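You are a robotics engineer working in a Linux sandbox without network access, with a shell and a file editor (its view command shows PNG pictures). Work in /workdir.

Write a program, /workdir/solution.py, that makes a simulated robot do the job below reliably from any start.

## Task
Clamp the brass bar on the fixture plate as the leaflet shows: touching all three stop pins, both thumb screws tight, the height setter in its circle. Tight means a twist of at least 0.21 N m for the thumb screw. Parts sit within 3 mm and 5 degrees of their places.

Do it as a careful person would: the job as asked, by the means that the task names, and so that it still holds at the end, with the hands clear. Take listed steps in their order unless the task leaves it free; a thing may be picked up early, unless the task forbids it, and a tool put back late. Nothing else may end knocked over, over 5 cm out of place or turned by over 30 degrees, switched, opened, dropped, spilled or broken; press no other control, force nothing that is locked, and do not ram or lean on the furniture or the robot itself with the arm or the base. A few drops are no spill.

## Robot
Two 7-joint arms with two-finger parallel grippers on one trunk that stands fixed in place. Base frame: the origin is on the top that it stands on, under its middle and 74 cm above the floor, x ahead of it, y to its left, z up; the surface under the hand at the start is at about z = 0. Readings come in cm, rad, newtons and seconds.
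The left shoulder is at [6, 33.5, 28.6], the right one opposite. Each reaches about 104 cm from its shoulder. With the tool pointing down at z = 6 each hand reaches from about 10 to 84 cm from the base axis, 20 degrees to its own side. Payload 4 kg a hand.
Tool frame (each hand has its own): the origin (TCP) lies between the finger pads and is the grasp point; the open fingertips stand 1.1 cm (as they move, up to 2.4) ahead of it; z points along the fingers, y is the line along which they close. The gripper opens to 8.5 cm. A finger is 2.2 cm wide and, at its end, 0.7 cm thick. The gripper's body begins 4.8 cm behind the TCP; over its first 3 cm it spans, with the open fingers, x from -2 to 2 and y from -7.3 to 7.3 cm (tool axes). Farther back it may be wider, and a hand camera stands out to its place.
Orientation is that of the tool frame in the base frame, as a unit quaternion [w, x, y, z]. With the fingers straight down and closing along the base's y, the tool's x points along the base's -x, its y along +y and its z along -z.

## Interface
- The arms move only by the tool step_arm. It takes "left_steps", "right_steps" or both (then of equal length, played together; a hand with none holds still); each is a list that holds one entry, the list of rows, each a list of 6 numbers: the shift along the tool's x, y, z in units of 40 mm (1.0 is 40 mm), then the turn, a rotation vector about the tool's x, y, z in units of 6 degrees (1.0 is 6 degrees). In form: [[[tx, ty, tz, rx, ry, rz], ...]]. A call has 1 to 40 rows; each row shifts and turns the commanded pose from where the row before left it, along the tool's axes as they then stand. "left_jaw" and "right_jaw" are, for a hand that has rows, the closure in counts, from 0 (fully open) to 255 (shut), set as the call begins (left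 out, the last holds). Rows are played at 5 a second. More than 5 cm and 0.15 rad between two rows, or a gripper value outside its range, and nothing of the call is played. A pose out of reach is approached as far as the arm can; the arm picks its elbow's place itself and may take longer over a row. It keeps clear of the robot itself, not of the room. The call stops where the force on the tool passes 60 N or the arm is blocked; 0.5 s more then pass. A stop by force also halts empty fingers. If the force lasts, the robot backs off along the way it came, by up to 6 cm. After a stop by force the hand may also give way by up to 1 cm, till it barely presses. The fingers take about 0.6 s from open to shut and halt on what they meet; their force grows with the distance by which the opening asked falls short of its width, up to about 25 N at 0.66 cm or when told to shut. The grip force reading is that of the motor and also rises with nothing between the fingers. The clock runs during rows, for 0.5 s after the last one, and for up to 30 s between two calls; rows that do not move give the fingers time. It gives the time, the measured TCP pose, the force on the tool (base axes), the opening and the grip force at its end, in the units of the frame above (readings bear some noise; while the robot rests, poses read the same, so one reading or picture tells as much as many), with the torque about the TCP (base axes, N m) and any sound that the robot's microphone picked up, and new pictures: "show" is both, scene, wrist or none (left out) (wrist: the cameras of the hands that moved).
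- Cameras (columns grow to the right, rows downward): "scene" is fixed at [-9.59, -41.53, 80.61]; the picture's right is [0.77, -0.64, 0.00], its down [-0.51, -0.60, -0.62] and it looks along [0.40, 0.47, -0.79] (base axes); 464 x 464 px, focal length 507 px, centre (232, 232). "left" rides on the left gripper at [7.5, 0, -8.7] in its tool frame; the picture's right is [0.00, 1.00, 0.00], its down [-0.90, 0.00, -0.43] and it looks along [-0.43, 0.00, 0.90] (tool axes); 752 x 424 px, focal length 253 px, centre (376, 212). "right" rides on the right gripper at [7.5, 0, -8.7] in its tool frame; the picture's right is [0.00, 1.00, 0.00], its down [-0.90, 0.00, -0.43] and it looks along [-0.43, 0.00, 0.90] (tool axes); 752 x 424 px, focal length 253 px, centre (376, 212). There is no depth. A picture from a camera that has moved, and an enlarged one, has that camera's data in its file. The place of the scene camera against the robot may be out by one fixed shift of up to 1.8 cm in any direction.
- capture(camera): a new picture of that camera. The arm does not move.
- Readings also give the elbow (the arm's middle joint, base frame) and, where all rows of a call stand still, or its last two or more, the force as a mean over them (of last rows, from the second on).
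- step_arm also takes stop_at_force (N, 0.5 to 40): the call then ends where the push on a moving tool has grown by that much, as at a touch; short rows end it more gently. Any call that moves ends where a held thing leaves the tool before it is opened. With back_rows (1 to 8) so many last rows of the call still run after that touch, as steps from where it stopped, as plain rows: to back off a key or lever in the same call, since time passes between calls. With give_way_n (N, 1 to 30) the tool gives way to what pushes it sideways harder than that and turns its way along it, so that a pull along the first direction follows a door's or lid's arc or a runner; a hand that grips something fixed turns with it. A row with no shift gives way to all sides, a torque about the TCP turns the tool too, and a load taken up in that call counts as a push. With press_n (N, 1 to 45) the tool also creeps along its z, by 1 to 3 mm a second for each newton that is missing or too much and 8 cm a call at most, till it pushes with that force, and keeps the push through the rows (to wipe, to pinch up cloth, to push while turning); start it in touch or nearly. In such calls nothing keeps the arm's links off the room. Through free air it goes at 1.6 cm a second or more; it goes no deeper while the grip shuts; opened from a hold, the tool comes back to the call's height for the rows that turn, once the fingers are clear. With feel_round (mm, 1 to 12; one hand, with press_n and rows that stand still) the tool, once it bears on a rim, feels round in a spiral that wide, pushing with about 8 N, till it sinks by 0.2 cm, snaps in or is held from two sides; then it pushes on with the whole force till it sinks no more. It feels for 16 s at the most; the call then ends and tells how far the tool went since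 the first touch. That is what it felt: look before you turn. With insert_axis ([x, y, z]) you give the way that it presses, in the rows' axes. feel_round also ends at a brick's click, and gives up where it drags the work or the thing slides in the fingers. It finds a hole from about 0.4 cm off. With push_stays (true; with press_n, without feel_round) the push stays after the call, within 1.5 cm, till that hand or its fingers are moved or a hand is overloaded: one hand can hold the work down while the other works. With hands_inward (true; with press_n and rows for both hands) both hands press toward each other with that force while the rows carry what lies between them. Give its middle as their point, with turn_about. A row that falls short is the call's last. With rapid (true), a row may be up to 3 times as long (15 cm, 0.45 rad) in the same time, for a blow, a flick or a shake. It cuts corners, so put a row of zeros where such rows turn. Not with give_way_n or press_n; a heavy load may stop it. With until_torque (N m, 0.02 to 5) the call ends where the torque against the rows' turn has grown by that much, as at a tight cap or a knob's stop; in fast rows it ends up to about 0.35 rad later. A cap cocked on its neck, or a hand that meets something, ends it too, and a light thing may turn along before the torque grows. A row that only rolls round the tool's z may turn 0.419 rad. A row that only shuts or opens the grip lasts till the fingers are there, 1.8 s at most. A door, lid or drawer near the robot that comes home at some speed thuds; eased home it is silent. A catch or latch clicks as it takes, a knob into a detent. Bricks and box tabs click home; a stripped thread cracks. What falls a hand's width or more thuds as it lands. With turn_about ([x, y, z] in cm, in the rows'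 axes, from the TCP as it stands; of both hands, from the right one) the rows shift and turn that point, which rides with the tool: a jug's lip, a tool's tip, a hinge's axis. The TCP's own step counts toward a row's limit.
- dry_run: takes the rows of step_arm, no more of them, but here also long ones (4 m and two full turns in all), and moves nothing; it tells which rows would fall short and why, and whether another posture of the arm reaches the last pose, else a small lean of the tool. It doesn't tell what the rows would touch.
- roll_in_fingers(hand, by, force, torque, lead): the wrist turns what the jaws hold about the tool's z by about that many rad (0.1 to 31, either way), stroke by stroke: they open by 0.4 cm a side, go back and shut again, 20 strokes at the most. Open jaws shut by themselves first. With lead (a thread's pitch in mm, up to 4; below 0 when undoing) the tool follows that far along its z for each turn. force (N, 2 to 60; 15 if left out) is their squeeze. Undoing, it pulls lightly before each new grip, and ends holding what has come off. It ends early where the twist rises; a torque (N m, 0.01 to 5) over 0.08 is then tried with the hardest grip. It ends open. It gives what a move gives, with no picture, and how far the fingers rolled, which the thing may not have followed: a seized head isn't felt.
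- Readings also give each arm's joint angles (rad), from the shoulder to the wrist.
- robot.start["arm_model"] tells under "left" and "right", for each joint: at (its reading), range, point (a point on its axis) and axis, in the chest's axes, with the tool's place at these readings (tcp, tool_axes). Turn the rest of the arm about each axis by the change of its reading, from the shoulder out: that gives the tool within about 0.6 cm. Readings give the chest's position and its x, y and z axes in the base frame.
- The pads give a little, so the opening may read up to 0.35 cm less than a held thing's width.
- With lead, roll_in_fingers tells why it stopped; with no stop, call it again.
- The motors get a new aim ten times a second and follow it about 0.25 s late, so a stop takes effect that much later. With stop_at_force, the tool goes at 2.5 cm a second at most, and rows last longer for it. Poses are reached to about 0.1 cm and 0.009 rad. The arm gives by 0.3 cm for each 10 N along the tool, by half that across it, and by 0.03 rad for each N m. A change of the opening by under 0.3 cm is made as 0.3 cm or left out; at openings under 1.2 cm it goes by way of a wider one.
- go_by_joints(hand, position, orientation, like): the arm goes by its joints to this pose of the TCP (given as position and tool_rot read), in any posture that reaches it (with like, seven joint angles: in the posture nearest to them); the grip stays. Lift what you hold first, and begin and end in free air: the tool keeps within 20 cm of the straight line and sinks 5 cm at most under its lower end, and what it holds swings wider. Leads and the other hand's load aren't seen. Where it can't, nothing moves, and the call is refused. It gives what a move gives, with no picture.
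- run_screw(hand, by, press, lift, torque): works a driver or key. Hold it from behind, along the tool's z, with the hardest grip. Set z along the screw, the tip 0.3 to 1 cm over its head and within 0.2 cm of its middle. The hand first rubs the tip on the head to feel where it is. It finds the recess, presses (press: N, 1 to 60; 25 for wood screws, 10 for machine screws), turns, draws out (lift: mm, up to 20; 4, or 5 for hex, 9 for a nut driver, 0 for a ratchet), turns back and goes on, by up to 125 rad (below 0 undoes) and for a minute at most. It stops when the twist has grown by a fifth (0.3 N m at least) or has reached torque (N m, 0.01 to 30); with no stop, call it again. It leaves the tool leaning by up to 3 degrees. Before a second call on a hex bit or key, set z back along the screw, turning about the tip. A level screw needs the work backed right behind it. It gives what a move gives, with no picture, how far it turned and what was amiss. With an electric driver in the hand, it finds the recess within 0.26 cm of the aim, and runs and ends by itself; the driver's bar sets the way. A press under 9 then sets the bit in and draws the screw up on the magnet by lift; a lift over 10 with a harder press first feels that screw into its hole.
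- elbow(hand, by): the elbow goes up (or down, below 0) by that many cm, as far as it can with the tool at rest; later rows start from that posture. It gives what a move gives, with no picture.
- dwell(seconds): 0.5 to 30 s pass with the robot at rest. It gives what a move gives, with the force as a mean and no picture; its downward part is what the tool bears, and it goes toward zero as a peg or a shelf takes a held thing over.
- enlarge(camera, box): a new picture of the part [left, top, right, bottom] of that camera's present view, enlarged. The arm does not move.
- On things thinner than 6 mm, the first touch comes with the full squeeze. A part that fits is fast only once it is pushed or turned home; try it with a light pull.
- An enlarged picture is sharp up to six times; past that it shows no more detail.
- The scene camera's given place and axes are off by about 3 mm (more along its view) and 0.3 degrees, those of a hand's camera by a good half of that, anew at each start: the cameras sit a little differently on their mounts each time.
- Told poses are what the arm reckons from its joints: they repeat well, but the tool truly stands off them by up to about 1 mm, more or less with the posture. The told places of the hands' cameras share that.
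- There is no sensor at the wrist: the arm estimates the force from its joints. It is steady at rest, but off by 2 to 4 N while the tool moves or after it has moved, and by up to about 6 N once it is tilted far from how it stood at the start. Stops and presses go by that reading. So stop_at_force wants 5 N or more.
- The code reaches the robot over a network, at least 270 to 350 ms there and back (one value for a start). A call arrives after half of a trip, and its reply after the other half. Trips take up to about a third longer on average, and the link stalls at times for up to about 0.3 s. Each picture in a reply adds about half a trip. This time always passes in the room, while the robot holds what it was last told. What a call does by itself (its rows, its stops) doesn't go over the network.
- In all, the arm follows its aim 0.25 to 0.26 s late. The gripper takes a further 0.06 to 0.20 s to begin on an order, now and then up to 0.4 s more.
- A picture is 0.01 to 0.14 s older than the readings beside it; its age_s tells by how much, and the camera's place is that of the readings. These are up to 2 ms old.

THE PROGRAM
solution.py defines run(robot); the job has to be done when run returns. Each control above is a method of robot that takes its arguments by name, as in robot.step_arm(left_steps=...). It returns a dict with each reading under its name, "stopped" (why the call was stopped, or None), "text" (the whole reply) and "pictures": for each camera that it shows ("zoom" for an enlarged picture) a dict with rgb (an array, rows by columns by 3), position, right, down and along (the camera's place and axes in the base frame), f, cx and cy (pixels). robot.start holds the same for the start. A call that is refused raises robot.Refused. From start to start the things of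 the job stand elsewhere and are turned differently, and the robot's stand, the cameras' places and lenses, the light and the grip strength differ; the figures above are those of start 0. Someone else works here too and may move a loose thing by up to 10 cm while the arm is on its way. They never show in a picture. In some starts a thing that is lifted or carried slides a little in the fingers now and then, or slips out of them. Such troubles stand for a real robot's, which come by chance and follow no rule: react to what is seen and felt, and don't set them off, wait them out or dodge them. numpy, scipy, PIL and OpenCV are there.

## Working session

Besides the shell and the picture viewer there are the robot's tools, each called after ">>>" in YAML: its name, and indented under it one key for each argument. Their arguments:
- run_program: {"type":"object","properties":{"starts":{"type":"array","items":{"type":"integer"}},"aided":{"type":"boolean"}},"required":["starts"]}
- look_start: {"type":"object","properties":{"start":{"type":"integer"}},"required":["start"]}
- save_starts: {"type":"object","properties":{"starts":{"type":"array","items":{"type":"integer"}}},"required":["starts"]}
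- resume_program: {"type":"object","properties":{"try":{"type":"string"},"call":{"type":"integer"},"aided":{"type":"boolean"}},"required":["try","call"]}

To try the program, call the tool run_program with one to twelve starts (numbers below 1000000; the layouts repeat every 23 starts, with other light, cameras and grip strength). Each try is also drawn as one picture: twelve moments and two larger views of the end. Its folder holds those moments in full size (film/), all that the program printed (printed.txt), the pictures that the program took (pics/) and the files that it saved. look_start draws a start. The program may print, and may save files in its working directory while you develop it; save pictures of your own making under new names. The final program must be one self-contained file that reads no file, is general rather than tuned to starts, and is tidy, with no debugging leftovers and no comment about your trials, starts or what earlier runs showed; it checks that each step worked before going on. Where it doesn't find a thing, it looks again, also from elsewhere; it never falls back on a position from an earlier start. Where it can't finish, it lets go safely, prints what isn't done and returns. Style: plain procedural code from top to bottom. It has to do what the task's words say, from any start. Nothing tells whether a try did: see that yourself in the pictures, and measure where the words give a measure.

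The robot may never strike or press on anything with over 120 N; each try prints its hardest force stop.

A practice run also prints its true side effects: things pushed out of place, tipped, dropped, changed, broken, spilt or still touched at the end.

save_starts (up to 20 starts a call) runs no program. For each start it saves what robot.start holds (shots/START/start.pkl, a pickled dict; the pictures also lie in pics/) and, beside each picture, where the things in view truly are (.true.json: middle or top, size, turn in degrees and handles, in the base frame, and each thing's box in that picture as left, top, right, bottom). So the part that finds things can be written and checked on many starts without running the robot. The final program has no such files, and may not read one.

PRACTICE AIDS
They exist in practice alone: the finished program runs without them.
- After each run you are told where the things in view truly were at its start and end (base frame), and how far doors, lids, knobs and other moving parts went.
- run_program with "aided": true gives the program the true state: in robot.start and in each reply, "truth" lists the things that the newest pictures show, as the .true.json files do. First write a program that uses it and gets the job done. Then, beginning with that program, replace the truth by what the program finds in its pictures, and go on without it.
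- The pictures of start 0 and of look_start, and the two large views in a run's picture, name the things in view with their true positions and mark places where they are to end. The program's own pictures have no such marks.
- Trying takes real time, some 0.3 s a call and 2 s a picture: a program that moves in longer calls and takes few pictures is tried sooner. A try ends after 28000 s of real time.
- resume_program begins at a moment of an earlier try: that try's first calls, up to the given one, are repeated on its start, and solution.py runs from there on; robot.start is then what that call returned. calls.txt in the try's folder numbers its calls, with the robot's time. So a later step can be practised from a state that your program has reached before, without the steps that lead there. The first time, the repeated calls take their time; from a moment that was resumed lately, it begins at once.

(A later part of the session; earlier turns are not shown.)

```bash
cd /workdir; wc src/*.py; cat src/90_run.py; cat src/80_clamp.py
```

```text
    74    656   3942 src/00_head.py
   253   1487  10425 src/10_geom.py
   133    787   6189 src/20_motion.py
   120    584   5032 src/30_see.py
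   164   1195   8652 src/40_fit.py
   108    815   5919 src/50_survey.py
   387   2750  20335 src/55_parts.py
   274   1959  14250 src/60_plan.py
   469   2812  22950 src/70_handle.py
    70    392   3060 src/80_clamp.py
    35    182   1660 src/90_run.py
  2087  13619 102414 total
# ---------------------------------------------------------------- the job

def do_job():
    """Work through the leaflet; gives what is not done."""
    if not survey():
        return ['the fixture plate was not found']
    faults = ['the thumb screws are not tightened']
    for kinds in (SINKS, ['bar'], ['strap'], ['screw'], ['setter']):
        if not fit_all(kinds):
            break
        if 'bar' in kinds:
            push_home(fitted('bar', S['plate']))
        if 'screw' in kinds:
            faults = clamp(fitted('bar', S['plate']))
    unfitted = [kind for kind, goal in goals() if not part_at(goal)]
    return [f'{unfitted.count(kind)} x {kind} not fitted' for kind in dict.fromkeys(unfitted)] + faults


def run(robot):
    unseen = [box(frame([70, 0, 0]), (25, 45, 24)), box(frame([72, 0, 100]), (10, 200, 100)),
              box(frame([0, -62, 100]), (200, 10, 100))]
    S.update(robot=robot, now=robot.start, parts=[], held=None, lost={}, doubted=[], avoided=[], white={},
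             fixed={'unseen': unseen}, bench=(np.array([0, -48.0]), np.array([62, 50.0])),
             shift={hand: 0 * UP for hand in SIDE}, mount={hand: nominal_mount() for hand in SIDE})
    try:
        undone = do_job()
    except (robot.Refused, ArithmeticError, LookupError, TypeError, ValueError, cv2.error) as error:
        note('CRASH', traceback.format_exc())
        undone = [f'the job was broken off ({error})']
        if S['held'] is not None:
            lay_down(S['holder'])
            S['held'] = None
    for hand in SIDE:
        swing_to(hand, rest_pose(hand))
    print('Not done: ' + '; '.join(undone) + '.' if undone else 'Done.')
# ---------------------------------------------------------------- the thumb screws

def twist(hand, screw, angle, torque, force=15):
    """Turn the knob between the fingers; tells whether its twist rose to the torque."""
    if not command('roll_in_fingers', hand=hand, by=angle, force=force, torque=torque, lead=np.sign(angle) * PITCH):
        return False
    screw['turned'] = screw.get('turned', 0) + np.sign(angle) * abs(S['now'].get('fingers rolled', 0))
    note('twist', angle, torque, S['now'].get('fingers rolled'), tool_pose(hand))
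    return 'twist' in (S['now']['stopped'] or '')


def run_down(hand, screw):
    """Turn a screw till it bears on its strap; a stop long before that is tried again."""
    stops = 0
    for _ in range(6):
        stops += twist(hand, screw, 13, SNUG)
        if stops == 3 or (stops and screw.get('turned', 0) > 0.7 * FULL_RUN):
            return True
    return False


def tighten(hand, screw):
    """Give a screw a hard last stroke, then test that it holds the torque."""
    for _ in range(4):
        twist(hand, screw, 0.6, 2 * TIGHT, 60)
        if twist(hand, screw, 0.4, TIGHT):
            return True
    return False


def loosen(hand, screw):
    return not twist(hand, screw, -3, 3 * TIGHT, 60)


def work_knob(screw, action):
    """Bring the fingers round a screw's knob, do the action and draw back; tells whether it worked."""
    knob = screw['pose'][:3, 3] + 1.7 * UP
    hand = move_over((tip_ahead(WIDTH['screw']) * UP, knob), HOVER * UP, WIDTH['screw'] + 1.2)
    if hand is None:
        return False
    shift = sighted_shift([close_view(hand, [knob], 4.0)], fitted('strap', screw['pose']))
    worked = slide(hand, shifted(tool_pose(hand), shift - HOVER * UP), 0.4, stop_at_force=10) and action(hand, screw)
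    slide(hand, shifted(tool_pose(hand), HOVER * UP), 1.2)
    if worked:
        screw['pose'] = shifted(screw['home'], -THREAD_RUN * UP)
    return worked


def refit(screw):
    """Set a screw in afresh that turns without taking its thread; tells whether both screws then sit."""
    screw.update(home=None, turned=0)
    return fit_all(['screw'])


def clamp(bar):
    """Tighten both screws evenly with the bar against its pins; gives what is not done."""
    S['avoided'], touching = [], True
    for _ in range(4):
        screws = [part for part in S['parts'] if part['kind'] == 'screw']
        for screw in screws if not touching else []:
            work_knob(screw, loosen)
        push_home(bar)
        snug = [work_knob(screw, run_down) for screw in screws]
        tight = [all(snug) and work_knob(screw, tighten) for screw in screws]
        touching = touches_pins(bar)
        idle = [screw for screw, seated in zip(screws, snug) if not seated and screw.get('turned', 0) > 2 * FULL_RUN]
        if (touching and all(tight)) or (idle and not refit(idle[0])):
            break
    faults = {'the thumb screws are not both tight': not all(tight), 'the bar is not against all pins': not touching}
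    return [fault for fault, found in faults.items() if found]
```

```bash
cd /workdir; cat src/70_handle.py
```

```text
# ---------------------------------------------------------------- handling parts

def ends_of(kind, pose):
    return carried(pose, np.outer((-1, 1), [FLAT[kind][0], 0, 0] if kind in FLAT else ROUND[kind][-1][2] * UP))


def step_aside(hand):
    """Shift a hand sideways for a second line of sight; tells whether it could."""
    tool = tool_pose(hand)
    ways = np.array([side * 9 * tool[:3, 1] + 3 * UP for side in (1, -1)])
    merit = merits(hand, np.array([tool, tool]), ways, opening(hand), bench_solids(), 0)
    return np.isfinite(merit.max()) and slide(hand, shifted(tool, ways[merit.argmax()]), 1.5, stop_at_force=15)


def inspect(hand, part):
    """Look closely at a loose part and set its pose right; tells whether it is still there.

    Whether a lying screw's tip is up or down, or how a propped part slants, shows only from a second place.
    """
    kind, screens = part['kind'], bench_solids([part])
    scope = ends_of(kind, part['pose']), WIDTH[kind] / 2 + 2.5
    views = [close_view(hand, *scope)]
    if (kind == 'screw' or is_propped(kind, part['pose'])) and step_aside(hand):
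        views.append(close_view(hand, *scope))
        slide(hand, views[0]['tool'], 1.5)
    kept, kept_score = settle(kind, part['pose'], views, screens, (0.6, 0.45, 0.3, 0.2, 0.12, 0.1))
    tries = [polished(kept, kept_score, views, screens) if kind == 'screw' else (kept, 1.12 * kept_score)]
    tries.append(identify(kind, coloured_middle(kind, kept), views, screens, heading(kept[:3, 0])))
    if kind in ROUND and tries[-1][1] < SURE[kind] + 0.08:
        tries.append(identify(kind, strongest_colour(kind, part['pose'], views), views, screens))
    pose, score = max(tries, key=lambda item: item[1])
    note('inspect', kind, part['pose'], len(views), [(item, round(value, 2)) for item, value in tries])
    if score < SURE[kind] / (1 + 0.5 * min(doubts(kind, part['pose']), 2)):
        return False
    part['pose'] = pose
    return True


def adjusted(part, move):
    """A move carried over to where its part is now seen, if that is near and still clear; else None."""
    was, solids = move['pick'] @ move['grip'], bench_solids([part])
    pose = min(variants(part['kind'], part['pose']), key=lambda item: angle_between(item, was))
    pick = pose @ np.linalg.inv(move['grip'])
    merit = merits(move['hand'], pick[None], move['away'], move['open'], solids, floor_under(pose, solids))
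    near = angle_between(pose, was) < 0.2 and np.linalg.norm((pose - was)[:3, 3]) < 1.5
    return dict(move, pick=pick) if near and np.isfinite(merit[0]) else None


def approach(part, move, goal):
    """Bring a hand over a part, as it truly lies; gives the move as then planned, or None."""
    for _ in range(4):
        hand = move['hand']
        if not go_to(hand, hover_of(move)):
            break
        set_jaw(hand, move['open'])
        if not inspect(hand, part):
            S['doubted'].append((part['kind'], part['pose'][:3, 3]))
            seek(part, part['pose'][:3, 3])
            break
        ready = adjusted(part, move)
        move = ready or plan(part, goal)
        if ready or move is None:
            return move
    avoid(move['hand'], move['pick'])
    return None


def still_holds(hand):
    return abs(opening(hand) - S['gripped']) < 0.35


def let_go(hand, width, away):
    """Open the fingers and draw back."""
    set_jaw(hand, width)
    S['held'] = None
    slide(hand, shifted(tool_pose(hand), away), 1.2)


def close_on(move):
    """Come down from over a part and grip it; tells whether the fingers found its width."""
    hand = move['hand']
    reached = slide(hand, hover_of(move)) and slide(hand, move['pick'], 0.4, stop_at_force=10)
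    if reached:
        set_jaw(hand, 0)
    note('grip', reached, opening(hand), tool_pose(hand)[:3, 3] - move['pick'][:3, 3])
    if reached and abs(opening(hand) - move['width']) < 0.5:
        return True
    let_go(hand, move['open'], hover_of(move)[:3, 3] - tool_pose(hand)[:3, 3])
    avoid(hand, move['pick'])
    return False


def take(part, move):
    """Grip a part and lift it; tells whether the hand then holds it."""
    hand = move['hand']
    if not close_on(move):
        return False
    S.update(held=part, holder=hand, gripped=opening(hand))
    S['grip'] = np.linalg.inv(tool_pose(hand)) @ move['pick'] @ move['grip']
    if not move['cramped']:
        S['grip'][1, 3] = 0
    slide(hand, shifted(tool_pose(hand), move['away']), 1.0)
    return still_holds(hand)


def lower(hand, pose, force=8):
    """Come down to a pose, the last of the way slowly; gives by how much the tool stays above it."""
    near = shifted(pose, UP)
    if tool_pose(hand)[2, 3] < near[2, 3] + 0.3 or slide(hand, near, 0.5, stop_at_force=10):
        slide(hand, shifted(pose, -0.1 * UP), 0.15, stop_at_force=force)
    note('lower', round(tool_pose(hand)[2, 3] - pose[2, 3], 2), S['now'][hand + '_contact_force'], opening(hand))
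    return tool_pose(hand)[2, 3] - pose[2, 3]


def set_down(part, move):
    """Leave the held part on an open place, and look for it there if it did not come down as meant.

    A flat part that stands on its edge is then tipped over by a finger.
    """
    hand, kind = move['hand'], part['kind']
    as_meant = lower(hand, move['place']) < 0.5 and still_holds(hand)
    part['pose'] = move['target']
    if is_edgewise(kind, move['target']):
        let_go(hand, move['open'] + 0.6, (WIDTH[kind] - 0.85) * UP)
        slide(hand, tool_pose(hand) @ frame([0, move['open'] / 2 + 1.7, 0]), 0.3, stop_at_force=10)
    let_go(hand, move['open'] + 0.6, HOVER * UP)
    if not as_meant or is_edgewise(kind, move['target']):
        seek(part, part['pose'][:3, 3])


def sighted_shift(views, strap=None):
    """By how much a hand's pictures show the plate, or a fitted strap, off its known place.

    If they do not show it, that hand's last shift holds. A strap may also have swung round its post;
    that goes into its pose.
    """
    kind, pose = ('plate', S['plate']) if strap is None else ('strap', strap['pose'])
    hand, pivot = views[0]['hand'], [0 if strap is None else STRAP_HOLES[0], 0, 0]
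    screens = above_plate([strap])
    if S['held']:
        screens += part_solids(S['held']['kind'], tool_pose(S['holder']) @ S['grip'])
    doubt = (0.15, 0.15, 1e-3, 1e-4, 1e-4, 1e-3 if strap is None else 0.04)
    starts = [shifted(pose, [x, y, 0]) for x in (0, -0.2, 0.2) for y in (0, -0.2, 0.2)]
    seen, agreement = max((fit(kind, start, views, doubt, (0.3, 0.2, 0.15, 0.1, 0.08), screens,
                               pivot=carried(start, pivot)) for start in starts), key=lambda item: item[1])
    if agreement > (0.33 if strap is None else 0.2):
        S['shift'][hand] = carried(seen, pivot) - carried(pose, pivot)
    note('shift', kind, S['shift'][hand], round(np.degrees(angle_between(seen, pose)), 1), round(agreement, 2))
    if strap is not None and agreement > 0.25:
        strap['pose'] = shifted(seen, -S['shift'][hand])
    return S['shift'][hand]


def watch(hand, points):
    """Bring the other hand to see some points from along this one's closing line; tells whether it does."""
    idle, tool, tools, worth = other(hand), tool_pose(hand), [], []
    for side, skew, rise, distance in itertools.product((0, PI), np.linspace(-0.7, 0.7, 5), (0.45, 0.7), (24, 36)):
        eye = points.mean(0) + turn((heading(tool[:3, 1]) + side + skew) * UP) @ turn([0, -rise, 0]) @ [distance, 0, 0]
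        if not hidden(arm_solids(hand) + tall_solids(), points, eye).any():
            axes = [hand_axes(yaw, tilt) for yaw in np.arange(0, 2 * PI, PI / 6) for tilt in (0.4, 0, -0.4, -0.8)]
            tools += [frame(eye - item @ CAMERA_IN_TOOL, item) for item in axes]
            worth += [6 * np.cos(skew) * np.cos(rise) - 0.06 * distance] * len(axes)
    tools = np.reshape(tools, (-1, 4, 4))
    local = ((points - tools[:, None, :3, 3]) @ tools[:, :3, :3]).reshape(-1, 3)
    lens = dict(bare_view(idle), tool=np.eye(4))
    shown = (in_picture(lens, pixels(lens, local), 50)
             & ~hidden(hand_solids(np.eye(4), opening(idle)), local, CAMERA_IN_TOOL)).reshape(-1, len(points)).all(1)
    if not shown.any():
        return False
    holder = arm_solids(hand) + arm_solids(hand, posture_at(hand, shifted(tool, -HOVER * UP)))
    solids = bench_solids() + [(pose, half + 3, is_round) for pose, half, is_round in holder]
    merit = merits(idle, tools[shown], 0 * UP, opening(idle), solids, 0) + np.array(worth)[shown]
    merit -= 0.2 * np.abs(posture(idle, tools[shown])[0] - joints(idle)).max(1)
    note('watch', idle, tools[shown][merit.argmax()], merit.max())
    for pose in tools[shown][np.argsort(-merit)[:min(np.isfinite(merit).sum(), 12)]]:
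        if route(idle, joints(idle), posture_at(idle, pose), opening(idle), bench_solids() + arm_solids(hand), None):
            return swing_to(idle, pose)
    return False


def aim(cameras, target, strap):
    """Look at the held part over its target; gives the tool pose that puts it there.

    A screw is aimed at the hole of its strap; if it is not seen in the fingers, None is given.
    """
    kind, tool = S['held']['kind'], tool_pose(S['holder'])
    held, axes = tool @ S['grip'], tool[:3, :3]
    views = [close_view(hand, [*ends_of(kind, held), *ends_of(kind, target)], WIDTH[kind] / 2 + 2.2) for hand in cameras]
    shifts = [sighted_shift([view], strap) for view in views[::-1]][::-1]
    views = [dict(view, tool=shifted(view['tool'], shifts[0] - shift)) for view, shift in zip(views, shifts)]
    pivot = carried(tool, (tip_ahead(opening(S['holder'])) - 0.5) * UP)
    doubt = (0.3, 0.1, 0.3, 0.03, 0.1, 0.03) if len(views) > 1 else (0.3, 0.1, 0.015, 0.01, 0.06, 0.01)
    starts = [nudged(held, np.array([0, 0, 0, 0, angle, 0]), pivot, axes)
              for angle in (np.linspace(-0.32, 0.32, 9) if len(views) > 1 else [0])]
    seen, agreement = max((fit(kind, start, views, doubt, (0.4, 0.3, 0.2, 0.15, 0.12, 0.08), axes=axes, pivot=pivot)
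                           for start in starts), key=lambda item: item[1])
    note('aim', kind, len(views), ((seen - held)[:3, 3] @ axes), np.degrees(Rotation.from_matrix(seen[:3, :3] @ held[:3, :3].T).as_rotvec() @ axes), round(agreement, 2), seen)
    if agreement > (0.2 if strap is None else 0.3):
        held, S['grip'] = seen, np.linalg.inv(tool) @ seen
    elif strap is not None:
        return None
    target = shifted(target, shifts[0] + strap_swing(strap))
    if kind in ROUND:
        target[:3, :3] = turn(np.cross(held[:3, 2], UP)) @ held[:3, :3]
    return target @ np.linalg.inv(S['grip'])


def strap_swing(strap):
    """By how much a strap's screw hole stands off the plate's, as the strap has swung round its post."""
    if strap is None:
        return 0 * UP
    return (STRAP_HOLES[1] - STRAP_HOLES[0]) * (strap['pose'] - strap['home'])[:3, 0]


def sink(hand, pose, allowed, may_feel):
    """Lower the held part to a pose, feeling round for its hole if need be; tells whether it got there."""
    if lower(hand, pose, 6) > allowed and may_feel and still_holds(hand):
        command('step_arm', **{hand + '_steps': [[[0.0] * 6] * 3]}, press_n=8, feel_round=3,
                insert_axis=[*map(float, -tool_pose(hand)[2, :3])])
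        note('feel', tool_pose(hand)[:3, 3] - pose[:3, 3])
    return tool_pose(hand)[2, 3] - pose[2, 3] < allowed and still_holds(hand)


def has_room(hand, pose):
    """Whether the hand can come down to a pose to which it must first be turned."""
    solids = bench_solids()
    return (angle_between(pose, tool_pose(hand)) < 0.08
            or np.isfinite(merits(hand, pose[None], HOVER * UP, opening(hand), solids, PLATE_TOP)[0]))


def insert(hand, target, depth, strap):
    """Bring the held part down on its target, which it enters by this depth; tells whether it did.

    The other hand watches a screw, a part that lay askew and one that has missed once. A screw goes
    into its strap first and draws that into line.
    """
    cameras, hover = [hand], tool_pose(hand)
    first_watched = 0 if strap is not None or is_propped(S['held']['kind'], S['held']['pose']) else 1
    way_down = target[:3, 3] + np.outer((0.5, 2, 4) if strap is None else (0.5, 2, 4, 6), UP)
    for attempt in range(4):
        if attempt == first_watched and slide(hand, hover, 1.0) and watch(hand, way_down):
            cameras.append(other(hand))
        if attempt <= first_watched:
            pose = aim(cameras, target, strap)
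        if pose is None or not still_holds(hand) or not has_room(hand, pose):
            break
        above = shifted(pose, (depth + 0.7) * UP)
        if not slide(hand, above, 0.5, stop_at_force=10) and tool_pose(hand)[2, 3] > above[2, 3]:
            slide(hand, shifted(tool_pose(hand), 0.7 * UP))
        pose = aim(cameras, target, strap) if still_holds(hand) else None
        if pose is None or not has_room(hand, pose):
            break
        slide(hand, shifted(pose, (tool_pose(hand) - pose)[2, 3] * UP))
        if strap is None:
            if sink(hand, pose, max(depth - 0.35, 0.45), depth > 0 and attempt > 1):
                return True
        elif sink(hand, shifted(pose, (depth - 1.2) * UP), 0.5, attempt > 1):
            slide(hand, shifted(tool_pose(hand), -strap_swing(strap)), 0.1)
            if sink(hand, shifted(tool_pose(hand), (pose - tool_pose(hand))[2, 3] * UP), 0.6, False):
                strap['pose'] = strap['home']
                return True
    return False


def sighted_pose(hand, part, target):
    """The pose at which a close look shows a part on or near its target, or None."""
    kind, screens = part['kind'], bench_solids([part])
    view = close_view(hand, ends_of(kind, target), WIDTH[kind] / 2 + 2.5)
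    part['pose'] = target
    shift = sighted_shift([view])
    doubt = (0.015, 0.015, 0.5, 1e-4, 1e-4, 1e-4) if kind in SINKS else (0.4, 0.4, 1e-3, 1e-4, 1e-4, 0.05)
    seen, agreement = fit(kind, shifted(target, shift), [view], doubt, (0.5, 0.35, 0.2, 0.12, 0.08), screens)
    score = certainty(kind, seen, agreement, [view], screens)
    note('seated', kind, (seen - target)[:3, 3] - shift, round(np.degrees(angle_between(seen, target)), 1), round(score, 2))
    return shifted(seen, -shift) if score > SURE[kind] else None


def is_seated(hand, part, target):
    """Look at a part, from other sides too if need be; tells whether it sits at its target."""
    kind = part['kind']
    for hand in itertools.chain([hand], viewpoints(target[:3, 3], 3)):
        pose = sighted_pose(hand, part, target)
        if pose is None:
            continue
        off = (pose - target)[:3, 3]
        straight = kind in ROUND or angle_between(pose, target) < 0.07
        if straight and np.hypot(*off[:2]) < OFF_ALLOWED.get(kind, 0.35) and off[2] < 0.6:
            part['pose'] = target if kind in RING_OF else pose
            return True
        if kind not in RING_OF:
            part['pose'] = pose
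            return False
    seek(part, target[:3, 3])
    return False


def fitted(kind, near):
    return min((part for part in S['parts'] if part['kind'] == kind and part['home'] is not None),
               key=lambda part: np.linalg.norm((part['pose'] - near)[:3, 3]))


def push_bar(hand):
    """Push the held bar to its end pin, then press it to the two side pins with one open finger."""
    ahead, along = S['plate'][:3, :2].T
    slide(hand, shifted(tool_pose(hand), 0.8 * along), 0.1, stop_at_force=14)
    note('end push', tool_pose(hand)[:3, 3], S['now'][hand + '_contact_force'], opening(hand))
    set_jaw(hand, WIDTH['bar'] + PLAY)
    S['held'], start = None, tool_pose(hand)
    slide(hand, shifted(start, 1.3 * ahead), 0.1, stop_at_force=12)
    note('push', (tool_pose(hand) - start)[:3, 3], S['now'][hand + '_contact_force'], opening(hand))
    slide(hand, shifted(tool_pose(hand), 0.5 * along), 0.1)
    note('drag', (tool_pose(hand) - start)[:3, 3], S['now'][hand + '_contact_force'], opening(hand))
    slide(hand, shifted(tool_pose(hand), (0.2 - (tool_pose(hand) - start)[:3, 3] @ ahead) * ahead), 0.2)


def move_over(points, aways, width):
    """Bring the better placed hand, fingers down, so that a point of it lies over a place."""
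    tools = np.array([frame(points[1] - hand_axes(yaw) @ points[0], hand_axes(yaw))
                      for yaw in np.arange(0, 2 * PI, PI / 12)])
    merit = np.array([merits(hand, tools, aways, width, bench_solids(S['parts']), 0)
                      - 0.1 * np.abs(posture(hand, tools)[0] - joints(hand)).max(1)
                      - 0.02 * np.linalg.norm(tool_pose(hand)[:3, 3] - points[1]) for hand in SIDE])
    for which, i in zip(*np.unravel_index(np.argsort(-merit, axis=None)[:4], merit.shape)):
        if np.isfinite(merit[which, i]) and go_to(list(SIDE)[which], shifted(tools[i], aways)):
            set_jaw(list(SIDE)[which], width)
            return list(SIDE)[which]
    return None


def touches_pins(bar):
    """Look straight down between the bar and each stop pin; tells whether no gap shows."""
    holes, views = np.array(holes_for('pin')), []
    contacts = holes + 0.6 * unit(bar['pose'][:3, 3] - holes) + 2 * UP
    hand = move_over((CAMERA_IN_TOOL, contacts.mean(0) + 17 * UP), 0 * UP, 5.0)
    if hand is None:
        return False
    for contact in contacts:
        slide(hand, shifted(tool_pose(hand), contact + 17 * UP - carried(tool_pose(hand), CAMERA_IN_TOOL)))
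        views.append(close_view(hand, [contact], 3.0))
    shift, gaps = sighted_shift(views), []
    for hole, view in zip(holes, views):
        seen = fit('bar', shifted(bar['pose'], shift), [view], (0.2, 0.2, 1e-3, 1e-4, 1e-4, 0.02),
                   (0.3, 0.2, 0.12, 0.08, 0.06), bench_solids([bar]))[0]
        gaps.append(distance_to(part_solids('bar', seen), (hole + shift + 1.6 * UP)[None])[0] - WIDTH['pin'] / 2)
    note('gaps', np.round(gaps, 3).tolist().__repr__())
    return max(gaps) < GAP_ALLOWED


def push_home(bar):
    """See that the bar touches its pins, and push it again while it does not."""
    for _ in range(3):
        if touches_pins(bar):
            return
        picks = [pick for pick in pick_options('bar', bar['pose'], bench_solids([bar])) if suits('bar', pick['grip'])]
        if picks and go_to(picks[0]['hand'], hover_of(picks[0])):
            hand = picks[0]['hand']
            set_jaw(hand, picks[0]['open'])
            if close_on(picks[0]):
                push_bar(hand)
                let_go(hand, picks[0]['open'], HOVER * UP)
                bar['pose'] = bar['home']


def install(part, move):
    """Fit the held part at its goal; tells whether it sits there."""
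    hand, kind, target = move['hand'], part['kind'], move['target']
    depth = {**SINKS, 'strap': 0.8, 'screw': 3.5}.get(kind, 0.0)
    strap = fitted('strap', target) if kind == 'screw' else None
    short_of_pins = -0.2 * (S['plate'][:3, 0] + S['plate'][:3, 1]) * (kind == 'bar')
    if not insert(hand, shifted(target, short_of_pins), depth, strap):
        avoid(hand, move['place'])
        return False
    if kind == 'bar':
        push_bar(hand)
    let_go(hand, move['open'], HOVER * UP)
    return is_seated(hand, part, target)


def seek(part, place):
    """Look for a part that is not where it was."""
    forget(part)
    S['lost'][part['kind']] = place * [1, 1, 0]
    look_round(place * [1, 1, 0])


def put_aside(part, move):
    """Leave the held part on an open place, else where it came from, else right below the hand."""
    hand, kind = move['hand'], part['kind']
    slide(hand, shifted(tool_pose(hand), max(move['place'][2, 3] + HOVER - tool_pose(hand)[2, 3], 0) * UP), 1.0)
    hold = dict(move, pick=tool_pose(hand), grip=S['grip'])
    aside = staging(kind, [hold], np.arccos(np.clip(part['pose'][2, 2], -1, 1)), None, bench_solids())
    for way in filter(None, (aside, dict(move, place=move['pick'], target=part['pose']))):
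        if opening(hand) > EMPTY and go_to(hand, shifted(way['place'], HOVER * UP)):
            set_down(part, way)
            return
    if opening(hand) > EMPTY:
        lay_down(hand)


def lay_down(hand):
    """Lower whatever the hand holds till it touches, and let go."""
    slide(hand, shifted(tool_pose(hand), -tool_pose(hand)[2, 3] * UP), 0.5, stop_at_force=8)
    set_jaw(hand, min(opening(hand) + PLAY, FULLY_OPEN))
    slide(hand, shifted(tool_pose(hand), HOVER * UP), 1.2)


def carry_out(part, move):
    """Make one move with a part; tells whether the part then sits at its goal."""
    hand, part['moves'] = move['hand'], part.get('moves', 0) + 1
    note('move', part['kind'], hand, move['pick'], move['place'], move['final'], move['cramped'])
    if take(part, move) and go_to(hand, shifted(move['place'], HOVER * UP)) and still_holds(hand):
        if not move['final']:
            set_down(part, move)
        elif install(part, move):
            return True
    if S['held'] is not None and opening(hand) > EMPTY:
        put_aside(part, move)
    if S['held'] is not None:
        S['held'] = None
        seek(part, (tool_pose(hand) @ S['grip'])[:3, 3])
    return False


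def fit_part(kind, goal):
    """Do one step of the leaflet; tells whether a part of this kind then sits at its goal."""
    note('step', kind)
    S['avoided'], surveys = [], 0
    for _ in range(24):
        part, move = next_move(kind, goal)
        if move is None:
            if surveys == 3:
                break
            S['avoided'], surveys = [], surveys + 1
            look_again(kind, surveys)
            continue
        move = approach(part, move, goal if part['kind'] == kind else None)
        if move is not None and carry_out(part, move):
            part['home'] = goal
            return True
    return False


def look_again(kind, count):
    """Seek afresh the loose parts of a kind, then all over the bench those that are missing."""
    note('look again', kind, count)
    for part in [part for part in S['parts'] if part['kind'] == kind and part['home'] is None]:
        seek(part, part['pose'][:3, 3])
    if missing(kind):
        find_parts(overview(2.0 * count), *S['bench'], strictness=1.25 - 0.25 * count)


def part_at(goal):
    return next((part for part in S['parts'] if np.array_equal(part['home'], goal)), None)


def fit_all(kinds):
    """Do the steps for some kinds of part in their order, and again those that a last look finds undone."""
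    steps = [(kind, goal) for kind, goal in goals() if kind in kinds]
    for _ in range(3):
        if not all(part_at(goal) or fit_part(kind, goal) for kind, goal in steps):
            return False
        parts = [part_at(goal) for _, goal in steps]
        hand = move_over((CAMERA_IN_TOOL, S['plate'][:3, 3] + 24 * UP), 0 * UP, 5.0) if len(parts) > 1 else None
        for part in parts if hand else []:
            if not is_seated(hand, part, part['home']):
                part['home'] = None
        if all(part_at(goal) for _, goal in steps):
            return True
    return False
```

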